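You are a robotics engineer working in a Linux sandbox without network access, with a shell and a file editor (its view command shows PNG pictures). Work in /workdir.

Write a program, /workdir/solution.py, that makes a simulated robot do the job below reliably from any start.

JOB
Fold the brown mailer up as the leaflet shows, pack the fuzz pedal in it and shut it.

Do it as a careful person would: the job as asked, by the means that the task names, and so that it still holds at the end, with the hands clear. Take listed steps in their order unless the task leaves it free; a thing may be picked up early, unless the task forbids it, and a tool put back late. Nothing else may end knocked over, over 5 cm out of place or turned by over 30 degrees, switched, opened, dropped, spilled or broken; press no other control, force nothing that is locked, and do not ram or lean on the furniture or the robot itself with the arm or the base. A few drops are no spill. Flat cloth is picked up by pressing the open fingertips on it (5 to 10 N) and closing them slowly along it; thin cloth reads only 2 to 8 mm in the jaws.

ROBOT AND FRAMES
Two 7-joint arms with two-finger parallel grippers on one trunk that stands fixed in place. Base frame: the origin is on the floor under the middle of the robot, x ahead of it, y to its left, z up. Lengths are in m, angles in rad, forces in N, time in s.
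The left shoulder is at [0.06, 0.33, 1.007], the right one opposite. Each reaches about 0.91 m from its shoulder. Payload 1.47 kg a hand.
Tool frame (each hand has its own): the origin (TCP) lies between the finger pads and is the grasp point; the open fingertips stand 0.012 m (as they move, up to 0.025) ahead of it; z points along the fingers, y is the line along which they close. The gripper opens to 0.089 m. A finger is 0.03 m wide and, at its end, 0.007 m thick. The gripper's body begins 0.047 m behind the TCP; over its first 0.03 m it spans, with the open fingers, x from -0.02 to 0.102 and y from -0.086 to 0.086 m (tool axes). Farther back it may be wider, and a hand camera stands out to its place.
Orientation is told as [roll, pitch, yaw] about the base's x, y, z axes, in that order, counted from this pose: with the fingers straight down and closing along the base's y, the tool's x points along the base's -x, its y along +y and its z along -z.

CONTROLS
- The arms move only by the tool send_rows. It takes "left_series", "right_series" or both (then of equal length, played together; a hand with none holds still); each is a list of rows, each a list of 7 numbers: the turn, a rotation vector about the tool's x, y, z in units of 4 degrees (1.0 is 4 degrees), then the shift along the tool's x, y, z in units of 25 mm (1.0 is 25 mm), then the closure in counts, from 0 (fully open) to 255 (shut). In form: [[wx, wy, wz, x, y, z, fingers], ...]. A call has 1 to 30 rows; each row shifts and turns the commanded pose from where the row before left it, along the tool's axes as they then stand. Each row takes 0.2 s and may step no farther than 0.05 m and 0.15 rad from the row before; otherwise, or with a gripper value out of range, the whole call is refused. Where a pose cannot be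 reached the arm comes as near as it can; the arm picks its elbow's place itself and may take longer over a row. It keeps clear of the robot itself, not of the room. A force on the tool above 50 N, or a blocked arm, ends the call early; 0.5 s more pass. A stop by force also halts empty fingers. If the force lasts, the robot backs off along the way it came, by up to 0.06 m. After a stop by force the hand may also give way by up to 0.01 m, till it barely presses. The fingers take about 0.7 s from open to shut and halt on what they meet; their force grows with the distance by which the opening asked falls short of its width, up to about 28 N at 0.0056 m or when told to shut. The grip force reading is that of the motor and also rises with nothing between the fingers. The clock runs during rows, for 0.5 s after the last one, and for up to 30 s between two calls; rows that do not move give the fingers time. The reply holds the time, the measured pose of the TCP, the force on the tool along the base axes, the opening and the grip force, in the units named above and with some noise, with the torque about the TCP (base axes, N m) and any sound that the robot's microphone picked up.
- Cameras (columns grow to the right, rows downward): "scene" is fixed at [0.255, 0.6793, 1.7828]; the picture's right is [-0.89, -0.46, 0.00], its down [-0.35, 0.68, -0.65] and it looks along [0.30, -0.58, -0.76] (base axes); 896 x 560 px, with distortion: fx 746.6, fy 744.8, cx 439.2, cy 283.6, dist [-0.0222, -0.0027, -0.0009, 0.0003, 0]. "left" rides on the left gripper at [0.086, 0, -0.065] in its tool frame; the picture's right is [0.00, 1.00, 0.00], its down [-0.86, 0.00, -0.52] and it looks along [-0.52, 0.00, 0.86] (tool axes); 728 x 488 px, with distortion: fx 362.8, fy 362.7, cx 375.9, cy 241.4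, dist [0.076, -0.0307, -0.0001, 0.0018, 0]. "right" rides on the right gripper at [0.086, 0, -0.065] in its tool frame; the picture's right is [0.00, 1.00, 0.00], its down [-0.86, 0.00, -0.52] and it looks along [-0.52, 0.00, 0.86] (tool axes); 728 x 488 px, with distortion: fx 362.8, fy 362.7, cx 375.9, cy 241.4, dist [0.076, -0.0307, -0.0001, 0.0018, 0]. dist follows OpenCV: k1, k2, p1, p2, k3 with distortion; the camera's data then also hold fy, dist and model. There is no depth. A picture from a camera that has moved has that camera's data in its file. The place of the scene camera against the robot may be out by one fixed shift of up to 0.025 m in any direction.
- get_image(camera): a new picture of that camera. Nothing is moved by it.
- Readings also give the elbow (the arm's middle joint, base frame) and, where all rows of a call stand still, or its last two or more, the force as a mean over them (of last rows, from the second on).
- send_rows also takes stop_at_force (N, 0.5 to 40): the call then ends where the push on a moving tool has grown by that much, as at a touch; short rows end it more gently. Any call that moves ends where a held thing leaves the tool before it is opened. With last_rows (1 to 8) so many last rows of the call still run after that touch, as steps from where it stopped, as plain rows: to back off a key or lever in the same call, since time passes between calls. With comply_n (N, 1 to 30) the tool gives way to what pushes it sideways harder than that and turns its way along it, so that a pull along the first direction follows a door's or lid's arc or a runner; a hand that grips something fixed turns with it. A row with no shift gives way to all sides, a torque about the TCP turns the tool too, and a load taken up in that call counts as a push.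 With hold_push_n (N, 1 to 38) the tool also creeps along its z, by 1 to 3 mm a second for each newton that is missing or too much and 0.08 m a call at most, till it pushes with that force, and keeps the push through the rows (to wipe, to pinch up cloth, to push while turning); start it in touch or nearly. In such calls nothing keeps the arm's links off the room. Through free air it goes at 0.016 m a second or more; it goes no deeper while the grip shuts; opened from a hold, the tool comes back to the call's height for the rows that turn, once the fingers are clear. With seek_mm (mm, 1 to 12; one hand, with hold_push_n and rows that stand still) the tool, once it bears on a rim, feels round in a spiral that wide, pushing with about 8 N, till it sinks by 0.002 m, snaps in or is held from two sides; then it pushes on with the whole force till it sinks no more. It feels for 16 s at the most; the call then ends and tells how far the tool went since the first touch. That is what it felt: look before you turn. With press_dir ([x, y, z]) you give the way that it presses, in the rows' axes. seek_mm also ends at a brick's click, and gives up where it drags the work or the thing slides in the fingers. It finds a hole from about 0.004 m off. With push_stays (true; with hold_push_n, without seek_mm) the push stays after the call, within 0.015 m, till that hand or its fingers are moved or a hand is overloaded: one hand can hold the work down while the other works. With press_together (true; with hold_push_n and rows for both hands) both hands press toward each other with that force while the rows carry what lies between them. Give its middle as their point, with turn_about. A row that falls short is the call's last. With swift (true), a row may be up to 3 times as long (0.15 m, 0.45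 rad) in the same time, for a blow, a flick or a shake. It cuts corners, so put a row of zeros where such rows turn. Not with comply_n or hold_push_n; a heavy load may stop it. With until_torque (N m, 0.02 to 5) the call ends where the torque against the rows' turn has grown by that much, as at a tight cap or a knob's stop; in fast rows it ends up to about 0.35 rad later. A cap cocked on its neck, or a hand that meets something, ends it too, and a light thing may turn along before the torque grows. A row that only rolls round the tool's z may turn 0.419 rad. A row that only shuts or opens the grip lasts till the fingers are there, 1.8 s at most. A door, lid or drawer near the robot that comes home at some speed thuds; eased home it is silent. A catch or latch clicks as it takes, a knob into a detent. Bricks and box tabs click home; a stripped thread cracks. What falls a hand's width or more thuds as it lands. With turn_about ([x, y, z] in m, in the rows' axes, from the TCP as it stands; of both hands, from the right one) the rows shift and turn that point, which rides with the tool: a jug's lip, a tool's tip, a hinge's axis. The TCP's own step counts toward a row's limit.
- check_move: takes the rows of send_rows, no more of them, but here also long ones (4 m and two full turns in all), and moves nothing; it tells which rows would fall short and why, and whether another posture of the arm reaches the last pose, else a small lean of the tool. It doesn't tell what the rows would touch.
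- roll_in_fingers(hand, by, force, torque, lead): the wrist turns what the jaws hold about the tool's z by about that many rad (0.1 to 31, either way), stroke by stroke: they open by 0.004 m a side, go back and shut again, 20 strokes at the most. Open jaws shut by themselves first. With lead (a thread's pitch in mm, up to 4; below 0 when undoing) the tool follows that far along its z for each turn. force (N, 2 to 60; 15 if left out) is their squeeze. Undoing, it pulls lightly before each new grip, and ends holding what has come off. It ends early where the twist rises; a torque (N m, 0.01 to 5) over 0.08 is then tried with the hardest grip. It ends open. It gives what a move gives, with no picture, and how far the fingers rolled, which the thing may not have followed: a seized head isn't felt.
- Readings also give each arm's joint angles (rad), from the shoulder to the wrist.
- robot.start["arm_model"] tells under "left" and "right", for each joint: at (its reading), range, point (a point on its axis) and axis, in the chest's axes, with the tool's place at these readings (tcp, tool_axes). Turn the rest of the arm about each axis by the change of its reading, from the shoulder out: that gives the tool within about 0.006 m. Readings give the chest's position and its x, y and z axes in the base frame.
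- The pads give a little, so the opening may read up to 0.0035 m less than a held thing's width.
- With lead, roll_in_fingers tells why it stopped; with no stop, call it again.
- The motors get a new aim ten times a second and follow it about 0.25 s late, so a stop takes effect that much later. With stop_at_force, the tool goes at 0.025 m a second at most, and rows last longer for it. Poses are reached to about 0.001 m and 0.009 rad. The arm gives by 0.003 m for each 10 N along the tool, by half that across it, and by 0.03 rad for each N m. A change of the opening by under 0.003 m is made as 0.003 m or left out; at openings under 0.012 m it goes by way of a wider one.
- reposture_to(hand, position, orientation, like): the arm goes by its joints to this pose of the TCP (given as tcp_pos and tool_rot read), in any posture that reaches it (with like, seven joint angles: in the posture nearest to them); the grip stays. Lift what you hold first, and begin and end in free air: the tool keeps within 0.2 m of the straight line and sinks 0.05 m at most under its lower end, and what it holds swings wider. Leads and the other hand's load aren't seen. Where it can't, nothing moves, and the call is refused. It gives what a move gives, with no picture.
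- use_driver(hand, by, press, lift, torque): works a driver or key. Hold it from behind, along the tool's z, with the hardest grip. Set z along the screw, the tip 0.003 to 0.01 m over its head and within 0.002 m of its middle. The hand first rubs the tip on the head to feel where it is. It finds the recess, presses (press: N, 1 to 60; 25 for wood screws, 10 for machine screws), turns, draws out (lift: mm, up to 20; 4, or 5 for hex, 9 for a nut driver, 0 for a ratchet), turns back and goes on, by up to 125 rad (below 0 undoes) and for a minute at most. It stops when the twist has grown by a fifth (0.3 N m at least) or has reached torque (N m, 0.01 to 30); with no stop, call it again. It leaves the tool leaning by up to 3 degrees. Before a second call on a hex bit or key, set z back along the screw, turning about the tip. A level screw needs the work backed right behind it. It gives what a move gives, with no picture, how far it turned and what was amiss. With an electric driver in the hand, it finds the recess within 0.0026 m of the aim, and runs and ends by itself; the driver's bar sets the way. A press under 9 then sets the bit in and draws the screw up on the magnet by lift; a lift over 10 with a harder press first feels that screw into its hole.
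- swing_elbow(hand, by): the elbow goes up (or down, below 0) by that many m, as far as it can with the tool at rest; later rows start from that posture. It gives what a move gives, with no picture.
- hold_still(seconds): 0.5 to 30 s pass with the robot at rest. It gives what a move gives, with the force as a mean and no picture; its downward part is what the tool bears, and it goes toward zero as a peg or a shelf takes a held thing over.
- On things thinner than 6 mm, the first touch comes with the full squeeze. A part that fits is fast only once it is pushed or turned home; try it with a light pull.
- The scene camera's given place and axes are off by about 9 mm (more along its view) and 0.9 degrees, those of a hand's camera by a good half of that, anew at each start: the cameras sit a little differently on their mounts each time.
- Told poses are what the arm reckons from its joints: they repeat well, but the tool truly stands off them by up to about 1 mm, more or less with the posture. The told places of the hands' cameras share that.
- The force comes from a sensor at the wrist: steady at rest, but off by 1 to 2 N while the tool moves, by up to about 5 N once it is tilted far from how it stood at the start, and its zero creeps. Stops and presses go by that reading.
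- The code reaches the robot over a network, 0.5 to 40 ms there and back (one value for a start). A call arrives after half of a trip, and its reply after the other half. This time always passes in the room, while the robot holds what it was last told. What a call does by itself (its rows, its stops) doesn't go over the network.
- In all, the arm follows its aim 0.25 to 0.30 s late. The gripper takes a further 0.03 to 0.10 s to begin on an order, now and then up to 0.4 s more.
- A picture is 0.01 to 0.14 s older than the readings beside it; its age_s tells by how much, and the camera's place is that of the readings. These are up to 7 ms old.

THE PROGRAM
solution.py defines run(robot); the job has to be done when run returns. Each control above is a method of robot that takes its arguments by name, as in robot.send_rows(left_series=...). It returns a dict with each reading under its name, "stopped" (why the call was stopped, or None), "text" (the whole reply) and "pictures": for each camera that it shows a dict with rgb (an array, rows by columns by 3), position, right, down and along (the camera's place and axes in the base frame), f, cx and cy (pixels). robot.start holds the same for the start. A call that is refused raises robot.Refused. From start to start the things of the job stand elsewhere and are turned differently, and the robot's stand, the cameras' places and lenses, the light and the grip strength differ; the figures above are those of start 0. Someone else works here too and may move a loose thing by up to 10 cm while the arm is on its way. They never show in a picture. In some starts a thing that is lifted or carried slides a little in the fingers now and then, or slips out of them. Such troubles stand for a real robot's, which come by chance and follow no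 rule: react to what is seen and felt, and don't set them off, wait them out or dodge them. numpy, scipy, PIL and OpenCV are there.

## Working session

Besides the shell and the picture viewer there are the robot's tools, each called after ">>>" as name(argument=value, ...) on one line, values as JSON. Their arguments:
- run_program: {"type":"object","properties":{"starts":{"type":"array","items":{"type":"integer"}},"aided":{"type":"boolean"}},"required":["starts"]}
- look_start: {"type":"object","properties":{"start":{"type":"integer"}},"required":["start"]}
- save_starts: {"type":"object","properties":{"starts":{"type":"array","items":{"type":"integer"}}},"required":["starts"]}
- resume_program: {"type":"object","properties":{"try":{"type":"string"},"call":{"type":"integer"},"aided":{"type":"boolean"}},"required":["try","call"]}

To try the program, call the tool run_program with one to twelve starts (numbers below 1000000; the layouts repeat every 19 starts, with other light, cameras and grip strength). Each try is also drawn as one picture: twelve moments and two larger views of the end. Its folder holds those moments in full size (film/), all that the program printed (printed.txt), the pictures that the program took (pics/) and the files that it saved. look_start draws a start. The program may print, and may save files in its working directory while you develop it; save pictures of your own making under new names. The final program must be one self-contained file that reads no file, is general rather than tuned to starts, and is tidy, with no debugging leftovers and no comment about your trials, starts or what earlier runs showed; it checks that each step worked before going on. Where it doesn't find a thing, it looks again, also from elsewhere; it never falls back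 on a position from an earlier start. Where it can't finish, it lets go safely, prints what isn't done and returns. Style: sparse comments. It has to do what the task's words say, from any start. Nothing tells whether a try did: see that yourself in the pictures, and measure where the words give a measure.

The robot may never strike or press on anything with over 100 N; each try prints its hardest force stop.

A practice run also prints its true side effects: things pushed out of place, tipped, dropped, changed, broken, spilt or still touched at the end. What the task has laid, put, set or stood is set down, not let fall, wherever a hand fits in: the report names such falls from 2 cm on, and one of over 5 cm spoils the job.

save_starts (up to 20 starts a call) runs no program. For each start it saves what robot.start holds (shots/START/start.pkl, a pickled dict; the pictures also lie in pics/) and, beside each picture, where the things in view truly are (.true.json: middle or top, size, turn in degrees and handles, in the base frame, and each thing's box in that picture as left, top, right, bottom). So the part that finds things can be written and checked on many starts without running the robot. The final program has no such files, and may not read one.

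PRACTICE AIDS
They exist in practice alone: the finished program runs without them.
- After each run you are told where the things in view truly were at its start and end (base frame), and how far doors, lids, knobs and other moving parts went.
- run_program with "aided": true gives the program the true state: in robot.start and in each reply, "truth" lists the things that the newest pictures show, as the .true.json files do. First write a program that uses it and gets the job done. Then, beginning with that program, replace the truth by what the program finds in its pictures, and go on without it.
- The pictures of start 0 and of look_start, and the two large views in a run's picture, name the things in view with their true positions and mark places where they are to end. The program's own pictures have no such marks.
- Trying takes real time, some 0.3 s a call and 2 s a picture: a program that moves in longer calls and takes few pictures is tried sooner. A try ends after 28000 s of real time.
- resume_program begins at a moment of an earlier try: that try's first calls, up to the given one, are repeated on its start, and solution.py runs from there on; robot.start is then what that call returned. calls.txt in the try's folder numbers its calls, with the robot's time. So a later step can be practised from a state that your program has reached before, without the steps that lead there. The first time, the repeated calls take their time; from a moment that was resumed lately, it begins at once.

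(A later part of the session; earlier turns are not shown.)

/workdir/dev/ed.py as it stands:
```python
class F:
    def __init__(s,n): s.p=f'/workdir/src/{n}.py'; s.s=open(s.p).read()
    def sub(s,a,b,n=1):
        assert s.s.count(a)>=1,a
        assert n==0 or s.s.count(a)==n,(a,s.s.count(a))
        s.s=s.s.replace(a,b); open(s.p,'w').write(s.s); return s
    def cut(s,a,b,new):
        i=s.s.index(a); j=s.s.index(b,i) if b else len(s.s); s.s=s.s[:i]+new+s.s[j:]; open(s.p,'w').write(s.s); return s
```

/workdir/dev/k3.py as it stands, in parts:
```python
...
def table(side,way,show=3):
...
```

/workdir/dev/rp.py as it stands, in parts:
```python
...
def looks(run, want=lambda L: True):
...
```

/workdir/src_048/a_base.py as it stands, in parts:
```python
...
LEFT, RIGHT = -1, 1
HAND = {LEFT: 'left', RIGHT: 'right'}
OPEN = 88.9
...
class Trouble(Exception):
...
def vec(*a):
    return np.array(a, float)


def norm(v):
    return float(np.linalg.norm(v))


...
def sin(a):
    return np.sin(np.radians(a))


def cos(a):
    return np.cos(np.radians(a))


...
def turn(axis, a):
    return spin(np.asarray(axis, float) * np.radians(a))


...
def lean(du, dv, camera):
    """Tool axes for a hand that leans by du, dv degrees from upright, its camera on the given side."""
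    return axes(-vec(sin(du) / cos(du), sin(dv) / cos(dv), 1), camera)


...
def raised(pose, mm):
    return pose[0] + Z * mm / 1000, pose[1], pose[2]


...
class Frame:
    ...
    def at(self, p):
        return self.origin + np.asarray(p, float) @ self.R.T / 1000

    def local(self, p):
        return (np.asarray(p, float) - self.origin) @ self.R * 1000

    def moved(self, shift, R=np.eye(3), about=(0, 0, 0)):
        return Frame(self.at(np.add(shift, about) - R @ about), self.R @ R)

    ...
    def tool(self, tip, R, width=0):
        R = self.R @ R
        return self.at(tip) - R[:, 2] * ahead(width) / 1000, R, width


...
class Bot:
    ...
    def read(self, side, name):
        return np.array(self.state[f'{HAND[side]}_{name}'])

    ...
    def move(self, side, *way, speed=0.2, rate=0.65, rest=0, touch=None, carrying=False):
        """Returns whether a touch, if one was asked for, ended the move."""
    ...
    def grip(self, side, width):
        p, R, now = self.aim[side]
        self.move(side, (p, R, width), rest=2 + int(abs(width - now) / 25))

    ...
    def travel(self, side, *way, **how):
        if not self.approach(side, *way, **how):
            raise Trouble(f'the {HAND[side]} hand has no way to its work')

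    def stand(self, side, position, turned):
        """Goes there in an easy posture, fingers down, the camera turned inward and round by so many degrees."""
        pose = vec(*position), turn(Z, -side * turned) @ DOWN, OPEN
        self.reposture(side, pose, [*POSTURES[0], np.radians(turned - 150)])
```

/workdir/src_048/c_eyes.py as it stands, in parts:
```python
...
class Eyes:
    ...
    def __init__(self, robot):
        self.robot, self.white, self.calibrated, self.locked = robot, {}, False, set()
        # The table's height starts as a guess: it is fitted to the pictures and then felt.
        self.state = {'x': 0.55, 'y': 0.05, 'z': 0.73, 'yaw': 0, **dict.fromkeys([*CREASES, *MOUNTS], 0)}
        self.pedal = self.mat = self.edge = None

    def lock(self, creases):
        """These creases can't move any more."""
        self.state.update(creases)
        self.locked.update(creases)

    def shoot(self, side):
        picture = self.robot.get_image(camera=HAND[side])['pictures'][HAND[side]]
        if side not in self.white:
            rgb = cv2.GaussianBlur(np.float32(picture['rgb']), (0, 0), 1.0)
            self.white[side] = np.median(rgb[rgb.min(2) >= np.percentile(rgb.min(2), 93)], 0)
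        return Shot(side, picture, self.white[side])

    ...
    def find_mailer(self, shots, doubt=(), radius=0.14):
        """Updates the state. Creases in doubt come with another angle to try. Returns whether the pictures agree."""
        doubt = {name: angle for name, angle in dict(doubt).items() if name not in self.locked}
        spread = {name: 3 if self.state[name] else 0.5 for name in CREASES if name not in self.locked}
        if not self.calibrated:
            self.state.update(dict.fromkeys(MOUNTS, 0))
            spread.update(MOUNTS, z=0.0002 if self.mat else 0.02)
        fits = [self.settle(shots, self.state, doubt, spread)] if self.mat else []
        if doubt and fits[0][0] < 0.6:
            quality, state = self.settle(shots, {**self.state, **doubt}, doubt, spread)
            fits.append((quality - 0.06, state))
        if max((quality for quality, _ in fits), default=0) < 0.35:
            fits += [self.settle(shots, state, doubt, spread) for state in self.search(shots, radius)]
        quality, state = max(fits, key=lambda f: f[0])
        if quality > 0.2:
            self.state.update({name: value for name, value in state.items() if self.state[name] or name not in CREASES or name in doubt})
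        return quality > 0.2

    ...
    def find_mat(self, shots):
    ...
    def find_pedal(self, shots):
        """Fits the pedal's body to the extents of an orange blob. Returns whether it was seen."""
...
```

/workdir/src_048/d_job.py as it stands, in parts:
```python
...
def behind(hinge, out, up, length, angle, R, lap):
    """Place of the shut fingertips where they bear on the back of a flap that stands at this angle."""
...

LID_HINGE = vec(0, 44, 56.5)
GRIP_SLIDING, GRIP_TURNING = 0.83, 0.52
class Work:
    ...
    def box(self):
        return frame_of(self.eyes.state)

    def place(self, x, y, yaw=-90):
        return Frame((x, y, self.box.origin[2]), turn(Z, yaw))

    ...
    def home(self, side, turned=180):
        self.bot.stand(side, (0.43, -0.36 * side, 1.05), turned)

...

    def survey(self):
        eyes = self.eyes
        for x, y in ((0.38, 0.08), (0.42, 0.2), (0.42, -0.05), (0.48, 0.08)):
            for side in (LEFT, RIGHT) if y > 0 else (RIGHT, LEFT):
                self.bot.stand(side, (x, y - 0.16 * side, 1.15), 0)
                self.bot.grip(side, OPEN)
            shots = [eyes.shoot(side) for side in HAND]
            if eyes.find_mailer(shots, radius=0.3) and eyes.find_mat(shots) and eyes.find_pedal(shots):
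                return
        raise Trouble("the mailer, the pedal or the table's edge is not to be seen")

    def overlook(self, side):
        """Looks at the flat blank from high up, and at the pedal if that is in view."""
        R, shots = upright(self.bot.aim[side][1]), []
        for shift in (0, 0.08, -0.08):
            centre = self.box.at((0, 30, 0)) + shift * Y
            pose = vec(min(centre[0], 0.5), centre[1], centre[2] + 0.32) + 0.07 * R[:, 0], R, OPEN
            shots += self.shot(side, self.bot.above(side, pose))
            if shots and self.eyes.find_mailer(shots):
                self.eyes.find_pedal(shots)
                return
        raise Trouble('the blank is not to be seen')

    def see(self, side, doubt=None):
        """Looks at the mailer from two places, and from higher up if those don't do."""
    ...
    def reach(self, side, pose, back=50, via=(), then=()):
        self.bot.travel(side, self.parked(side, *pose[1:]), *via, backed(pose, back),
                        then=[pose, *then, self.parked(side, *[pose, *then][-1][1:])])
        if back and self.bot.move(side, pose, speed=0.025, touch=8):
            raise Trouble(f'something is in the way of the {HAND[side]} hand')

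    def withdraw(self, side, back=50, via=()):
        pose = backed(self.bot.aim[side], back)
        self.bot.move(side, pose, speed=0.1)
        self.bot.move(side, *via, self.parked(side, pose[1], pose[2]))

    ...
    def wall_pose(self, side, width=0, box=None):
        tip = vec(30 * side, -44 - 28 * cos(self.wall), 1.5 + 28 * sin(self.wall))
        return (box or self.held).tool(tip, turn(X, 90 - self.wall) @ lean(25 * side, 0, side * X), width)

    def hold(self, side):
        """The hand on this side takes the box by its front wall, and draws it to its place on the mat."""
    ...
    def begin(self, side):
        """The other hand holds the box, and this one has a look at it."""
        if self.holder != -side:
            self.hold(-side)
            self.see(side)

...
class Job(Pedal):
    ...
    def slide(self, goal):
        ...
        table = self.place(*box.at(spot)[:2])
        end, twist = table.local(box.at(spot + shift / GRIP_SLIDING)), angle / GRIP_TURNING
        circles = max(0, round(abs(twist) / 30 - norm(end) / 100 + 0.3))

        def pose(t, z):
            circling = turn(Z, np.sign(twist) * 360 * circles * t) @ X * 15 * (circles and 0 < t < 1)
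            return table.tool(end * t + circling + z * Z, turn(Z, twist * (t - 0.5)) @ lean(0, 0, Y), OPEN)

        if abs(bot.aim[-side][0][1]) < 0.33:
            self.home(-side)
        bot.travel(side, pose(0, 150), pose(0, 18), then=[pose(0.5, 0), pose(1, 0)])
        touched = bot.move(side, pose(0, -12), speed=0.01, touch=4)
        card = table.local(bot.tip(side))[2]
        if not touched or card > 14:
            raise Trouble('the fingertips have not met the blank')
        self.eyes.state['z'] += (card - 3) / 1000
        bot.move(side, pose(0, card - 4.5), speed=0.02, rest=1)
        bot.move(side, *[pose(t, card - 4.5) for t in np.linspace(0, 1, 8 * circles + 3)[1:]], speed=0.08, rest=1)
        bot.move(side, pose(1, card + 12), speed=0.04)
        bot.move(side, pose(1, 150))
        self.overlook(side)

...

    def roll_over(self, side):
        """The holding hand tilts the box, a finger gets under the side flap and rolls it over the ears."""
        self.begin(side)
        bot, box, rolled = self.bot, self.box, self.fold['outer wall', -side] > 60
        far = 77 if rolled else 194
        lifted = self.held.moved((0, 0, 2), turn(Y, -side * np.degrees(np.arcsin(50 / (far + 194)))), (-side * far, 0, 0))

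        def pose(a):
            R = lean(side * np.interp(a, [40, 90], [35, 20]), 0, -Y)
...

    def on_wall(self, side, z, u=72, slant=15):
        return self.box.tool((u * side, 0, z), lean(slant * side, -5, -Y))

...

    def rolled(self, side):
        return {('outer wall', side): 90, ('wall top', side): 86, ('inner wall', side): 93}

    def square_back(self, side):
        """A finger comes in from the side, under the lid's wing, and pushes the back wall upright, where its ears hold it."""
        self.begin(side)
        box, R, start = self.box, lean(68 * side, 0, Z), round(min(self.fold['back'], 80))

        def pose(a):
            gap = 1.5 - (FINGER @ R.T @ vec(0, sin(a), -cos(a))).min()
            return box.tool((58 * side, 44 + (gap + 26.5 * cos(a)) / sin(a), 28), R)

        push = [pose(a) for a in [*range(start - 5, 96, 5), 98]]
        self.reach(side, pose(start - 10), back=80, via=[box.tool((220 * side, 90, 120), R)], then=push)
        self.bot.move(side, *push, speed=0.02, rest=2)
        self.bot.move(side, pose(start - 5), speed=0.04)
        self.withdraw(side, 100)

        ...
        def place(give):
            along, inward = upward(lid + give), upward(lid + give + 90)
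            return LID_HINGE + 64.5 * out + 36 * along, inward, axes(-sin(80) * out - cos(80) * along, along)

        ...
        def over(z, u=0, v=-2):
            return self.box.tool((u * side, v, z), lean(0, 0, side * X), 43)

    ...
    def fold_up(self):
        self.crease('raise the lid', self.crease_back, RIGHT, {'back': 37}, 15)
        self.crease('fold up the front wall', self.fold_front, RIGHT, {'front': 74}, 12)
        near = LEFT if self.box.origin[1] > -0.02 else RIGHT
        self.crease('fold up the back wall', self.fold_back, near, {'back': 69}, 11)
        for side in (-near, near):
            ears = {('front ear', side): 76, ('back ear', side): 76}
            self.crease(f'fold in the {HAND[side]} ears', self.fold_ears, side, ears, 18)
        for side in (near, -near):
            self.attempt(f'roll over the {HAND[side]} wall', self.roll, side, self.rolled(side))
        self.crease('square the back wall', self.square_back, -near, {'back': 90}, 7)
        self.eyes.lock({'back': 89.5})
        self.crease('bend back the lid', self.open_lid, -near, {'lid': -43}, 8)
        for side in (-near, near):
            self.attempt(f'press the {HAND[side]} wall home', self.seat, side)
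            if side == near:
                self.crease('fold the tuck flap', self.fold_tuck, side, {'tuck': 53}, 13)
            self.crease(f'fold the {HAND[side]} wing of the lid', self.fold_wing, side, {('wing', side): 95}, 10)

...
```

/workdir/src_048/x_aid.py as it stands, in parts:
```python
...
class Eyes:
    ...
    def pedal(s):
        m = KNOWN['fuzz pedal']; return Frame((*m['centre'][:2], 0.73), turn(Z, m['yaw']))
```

```bash
cd /workdir; python - <<'E'
exec(open('dev/ed.py').read())
f=F('c_eyes')
f.sub("self.robot, self.white, self.calibrated, self.locked = robot, {}, False, set()","self.robot, self.white, self.locked = robot, {}, set()\n        self.felt = self.calibrated = False")
f.sub("z=0.0002 if self.mat else 0.02","z=0.0002 if self.felt else 0.02")
f=F('d_job')
f.cut("    def survey(self):","    def overlook(self, side):",'''    def land(self, side, pose, doubt, then=()):
        """Sets the open fingertips down on the blank, which tells the table's height. Gives how much it was out."""
        bot = self.bot
        if abs(bot.aim[-side][0][1]) < 0.33:
            self.home(-side)
        bot.travel(side, raised(pose, 150), raised(pose, doubt + 3), then=then)
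        touched = bot.move(side, raised(pose, -doubt), speed=0.01, touch=4)
        error = self.box.local(bot.tip(side))[2] - 3
        if not touched or error > doubt - 4:
            raise Trouble('the fingertips have not met the blank')
        self.eyes.state['z'] += error / 1000
        self.eyes.felt = True
        return error

    def feel_table(self):
        spot = self.box.at((0, 0 if norm(self.eyes.pedal.origin - self.box.origin) > 0.11 else 140, 0))
        side, pose = LEFT if spot[1] > 0.02 else RIGHT, self.place(*spot[:2]).tool((0, 0, 3), lean(0, 0, Y), OPEN)
        self.land(side, pose, 28)
        self.bot.move(side, raised(pose, 150))

    def survey(self):
        eyes = self.eyes
        for x, y in ((0.38, 0.08), (0.42, 0.2), (0.42, -0.05), (0.48, 0.08)):
            for side in (LEFT, RIGHT) if y > 0 else (RIGHT, LEFT):
                self.bot.stand(side, (x, y - 0.16 * side, 1.15), 0)
                self.bot.grip(side, OPEN)
            shots = [eyes.shoot(side) for side in HAND]
            while eyes.find_mailer(shots, radius=0.3) and eyes.find_mat(shots) and eyes.find_pedal(shots):
                if eyes.felt:
                    return
                self.feel_table()
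        raise Trouble("the mailer, the pedal or the table's edge is not to be seen")

''')
f.sub('''        if abs(bot.aim[-side][0][1]) < 0.33:
            self.home(-side)
        bot.travel(side, pose(0, 150), pose(0, 18), then=[pose(0.5, 0), pose(1, 0)])
        touched = bot.move(side, pose(0, -12), speed=0.01, touch=4)
        card = table.local(bot.tip(side))[2]
        if not touched or card > 14:
            raise Trouble('the fingertips have not met the blank')
        self.eyes.state['z'] += (card - 3) / 1000
''','''        card = 3 + self.land(side, pose(0, 3), 15, then=[pose(0.5, 0), pose(1, 0)])
''')
f.sub("""        if self.holder != -side:
            self.hold(-side)""","""        if self.holder != -side or norm(self.box.origin - self.held.origin) > 0.015:
            self.hold(-side)""")
f.cut("    def roll_over(self, side):","    def on_wall(",'''    def jaws(self, side, u, z, width):
        return self.box.tool(((u + width / 2) * side, -3, z), lean(0, -12, -Y), width)

    def straight_roll(self, side):
        """Poses that raise a straight side flap by its end, and the strokes (poses, speed, rest) that take it over."""
        def pose(a):
            R = lean(side * np.interp(a, [40, 90], [35, 20]), 0, -Y)
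            return self.box.tool(behind(vec(75.5 * side, 0, 1.5), side * X, Z, 119, a, R, np.interp(a, [20, 60], [28, 20])), R)

        def jaws(*places):
            return [self.jaws(side, *place) for place in places]

        return [pose(a) for a in range(20, 61, 5)], [
            ([pose(a) for a in range(65, 96, 5)], 0.08, 1),
            ([self.box.tool((62 * side, -3, 100), lean(15 * side, -12, -Y)), *jaws((45, 88, 0))], 0.05, 0),
            (jaws(*[(45, 88, width) for width in range(5, 51, 5)]), 0.2, 2),
            (jaws((38, 72, 50), (38, 57, 50), (40, 45, 50), (42, 35, 48)), 0.03, 1),
            (jaws((48, 24, 38), (56, 17, 26)), 0.012, 0)]

    def bent_roll(self, side):
        """The same for a flap that has sprung back half rolled: the outer finger stays behind its root."""
        def pose(a, width, slant):
            tip = vec(75.5 + 42 * cos(a) + 2 * sin(a) - width / 2 * cos(slant), -3, 42 * sin(a) + width / 2 * sin(slant))
            return self.box.tool(tip * (side, 1, 1), lean(slant * side, -12, -Y), width)

        return [pose(a, 0, min(58, 28 + 0.6 * a)) for a in range(20, 56, 5)], [
            ([pose(55, width, 58) for width in range(3, 43, 3)], 0.2, 2),
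            ([pose(a, 42, 80 - 0.4 * a) for a in range(58, 89, 5)], 0.03, 0),
            ([pose(88, 42, slant) for slant in range(40, -1, -5)], 0.03, 1),
            ([self.jaws(side, *place) for place in ((43, 33, 39), (49, 24, 33), (56, 17, 26))], 0.012, 0)]

    def roll_over(self, side):
        """The holding hand tilts the box, a finger gets under the side flap and rolls it over the ears."""
        self.begin(side)
        bot, rolled = self.bot, self.fold['outer wall', -side] > 60
        far = 77 if rolled else 194
        lifted = self.held.moved((0, 0, 2), turn(Y, -side * np.degrees(np.arcsin(50 / (far + 194)))), (-side * far, 0, 0))
        bent = self.fold['wall top', side] + self.fold['inner wall', side] > 32
        rise, strokes = self.bent_roll(side) if bent else self.straight_roll(side)
        self.reach(side, self.box.tool((222 * side, 0, 14), lean(35 * side, 0, -Y)),
                   then=[rise[0], rise[-1], *[poses[-1] for poses, _, _ in strokes], self.jaws(side, 60, 72, 0), self.on_wall(side, 50)])
        bot.move(-side, self.wall_pose(-side, box=lifted), speed=0.05, rest=2)
        bot.move(side, rise[0], speed=0.08)
        bot.move(-side, self.wall_pose(-side), speed=0.04, rest=1)
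        bot.move(side, *rise[1:], speed=0.08)
        self.wall = self.fold['front'] = 90
        bot.move(-side, self.wall_pose(-side), speed=0.03, rate=0.3)
        for poses, speed, rest in strokes:
            bot.move(side, *poses, speed=speed, rest=rest)
        for z in (14, 10, 10):
            bot.move(side, self.jaws(side, 62, z, 16), self.jaws(side, 72.5, z, 0), speed=0.012, rest=4)
            width = bot.width(side)
            bot.move(side, self.jaws(side, 59, z, 25), rest=3)
            if width < 11.5:
                break
        bot.move(side, self.jaws(side, 60, 72, 25), speed=0.1)
        if not 7 < width < 11.5:
            raise Trouble(f'the {HAND[side]} wall is not rolled over')
        for z in (56, 53, 50, 47):
            bot.move(side, self.on_wall(side, 72), speed=0.1, rest=3)
            bot.move(side, self.on_wall(side, z), speed=0.02, rest=2)
            if bot.clicks > rolled:
                return self.withdraw(side, 40)
        raise Trouble("the wall's tab has not clicked into its slot")

    def roll(self, side):
        if self.fold['outer wall', side] < 80:
            self.roll_over(side)
        self.eyes.lock({**side_wall(side, 90, 88, 91), 'front': 90})
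        self.see(side)

''')
f.cut("    def rolled(self, side):","    def square_back(","")
f.sub("self.roll, side, self.rolled(side))","self.roll, side, side_wall(side, 35, 45, 10))")
f.sub('''LID_HINGE = vec''','''def side_wall(side, *angles):
    return dict(zip([('outer wall', side), ('wall top', side), ('inner wall', side)], angles))


LID_HINGE = vec''')
E
cat > /tmp/r1.py <<'E'
exec(open('/workdir/dev/rp.py').read())
def sw(side,*a): return dict(zip([('outer wall', side), ('wall top', side), ('inner wall', side)], a))
def show(e,s,t): return ' '.join('%.0f(%.0f)'%(e.state[k],t.get(k,-1)) for k in sw(s,0,0,0))
Ls=list(looks('048_start20',lambda L:L['n']>273))
for L,shots,e in Ls:
    e.state.update(sw(1,0,0,0)); e.state.update(x=0.446,y=0.097)
    d={n:e.state[n] for n in('front','back','lid')}|sw(1,35,45,10)
    print(L['n'],e.find_mailer(shots,d),show(e,1,L['truth']),end=' ; ')
    for _ in range(2): e.find_mailer(shots,{}); print(show(e,1,L['truth']),end=' ; ')
    print()
for run in ('048_start21','048_start26','048_start56'):
    done=set()
    for L,shots,e in looks(run,lambda L:any(L['before']['outer wall',s]>80 for s in HAND) and L['before']['lid']>-20 and L['before']['back']<85):
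        s=L['sides'][0]
        if L['before']['outer wall',s]<80 or s in done: continue
        done.add(s); e.locked-=set(sw(s,0,0,0)); e.state.update(sw(s,0,0,0))
        d={n:e.state[n] for n in('front','back','lid')}|sw(s,35,45,10)
        print(run,L['n'],s,e.find_mailer(shots,d),show(e,s,L['truth']))
E
python /tmp/r1.py
```

```text
288 True 46(30) 3(45) 3(2) ; 45(30) 3(45) 3(2) ; 45(30) 4(45) 4(2) ; 
298 False 0(30) 0(45) 0(2) ; 0(30) 0(45) 0(2) ; 0(30) 0(45) 0(2) ; 
308 False 0(30) 0(45) 0(2) ; 0(30) 0(45) 0(2) ; 0(30) 0(45) 0(2) ; 
048_start21 259 -1 True 89(90) 7(81) 7(98)
048_start21 303 1 True 89(90) 5(81) 1(98)
048_start26 243 -1 True 89(90) 5(81) 2(98)
048_start26 288 1 True 89(90) 7(81) 7(98)
048_start56 245 -1 True 89(90) 8(81) 6(98)
048_start56 288 1 True 90(90) 5(81) 2(98)
```

```bash
cd /workdir; ls; ls src dev; wc -l src/*.py
```

```text
__pycache__
dbg
dev
mk.sh
pics
runs
shots
solution.py
src
src_036
src_040
src_043
src_046
src_048
start0
dev:
aid.py
cn.py
core.py
dbg.py
e1.py
e10.py
e11.py
e12.py
e2.py
e3.py
e4.py
e5.py
e6.py
e7.py
e8.py
e9.py
ed.py
jl.py
jq.py
k1.py
k2.py
k3.py
kall.sh
kin.py
km.py
layouts.pkl
lg.py
mj.py
p1.py
prim.py
prim2.py
rp.py
t1.py
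t2.py
t3.py
t4.py
top.py
v0.py
v1.py
v2.py
v3.py
v4.py
v5.py
v6.py
v7.py
vis.py

src:
a_base.py
b_see.py
c_eyes.py
d_job.py
e_run.py
x_aid.py
y_log.py
z1.py
z2.py
z3.py
z4.py
z5.py
z6.py
z7.py
z8.py
z9.py
  324 src/a_base.py
  169 src/b_see.py
  142 src/c_eyes.py
  775 src/d_job.py
   13 src/e_run.py
   30 src/x_aid.py
   93 src/y_log.py
    7 src/z1.py
   13 src/z2.py
    5 src/z3.py
   32 src/z4.py
    4 src/z5.py
    1 src/z6.py
   21 src/z7.py
   19 src/z8.py
   16 src/z9.py
 1664 total
```

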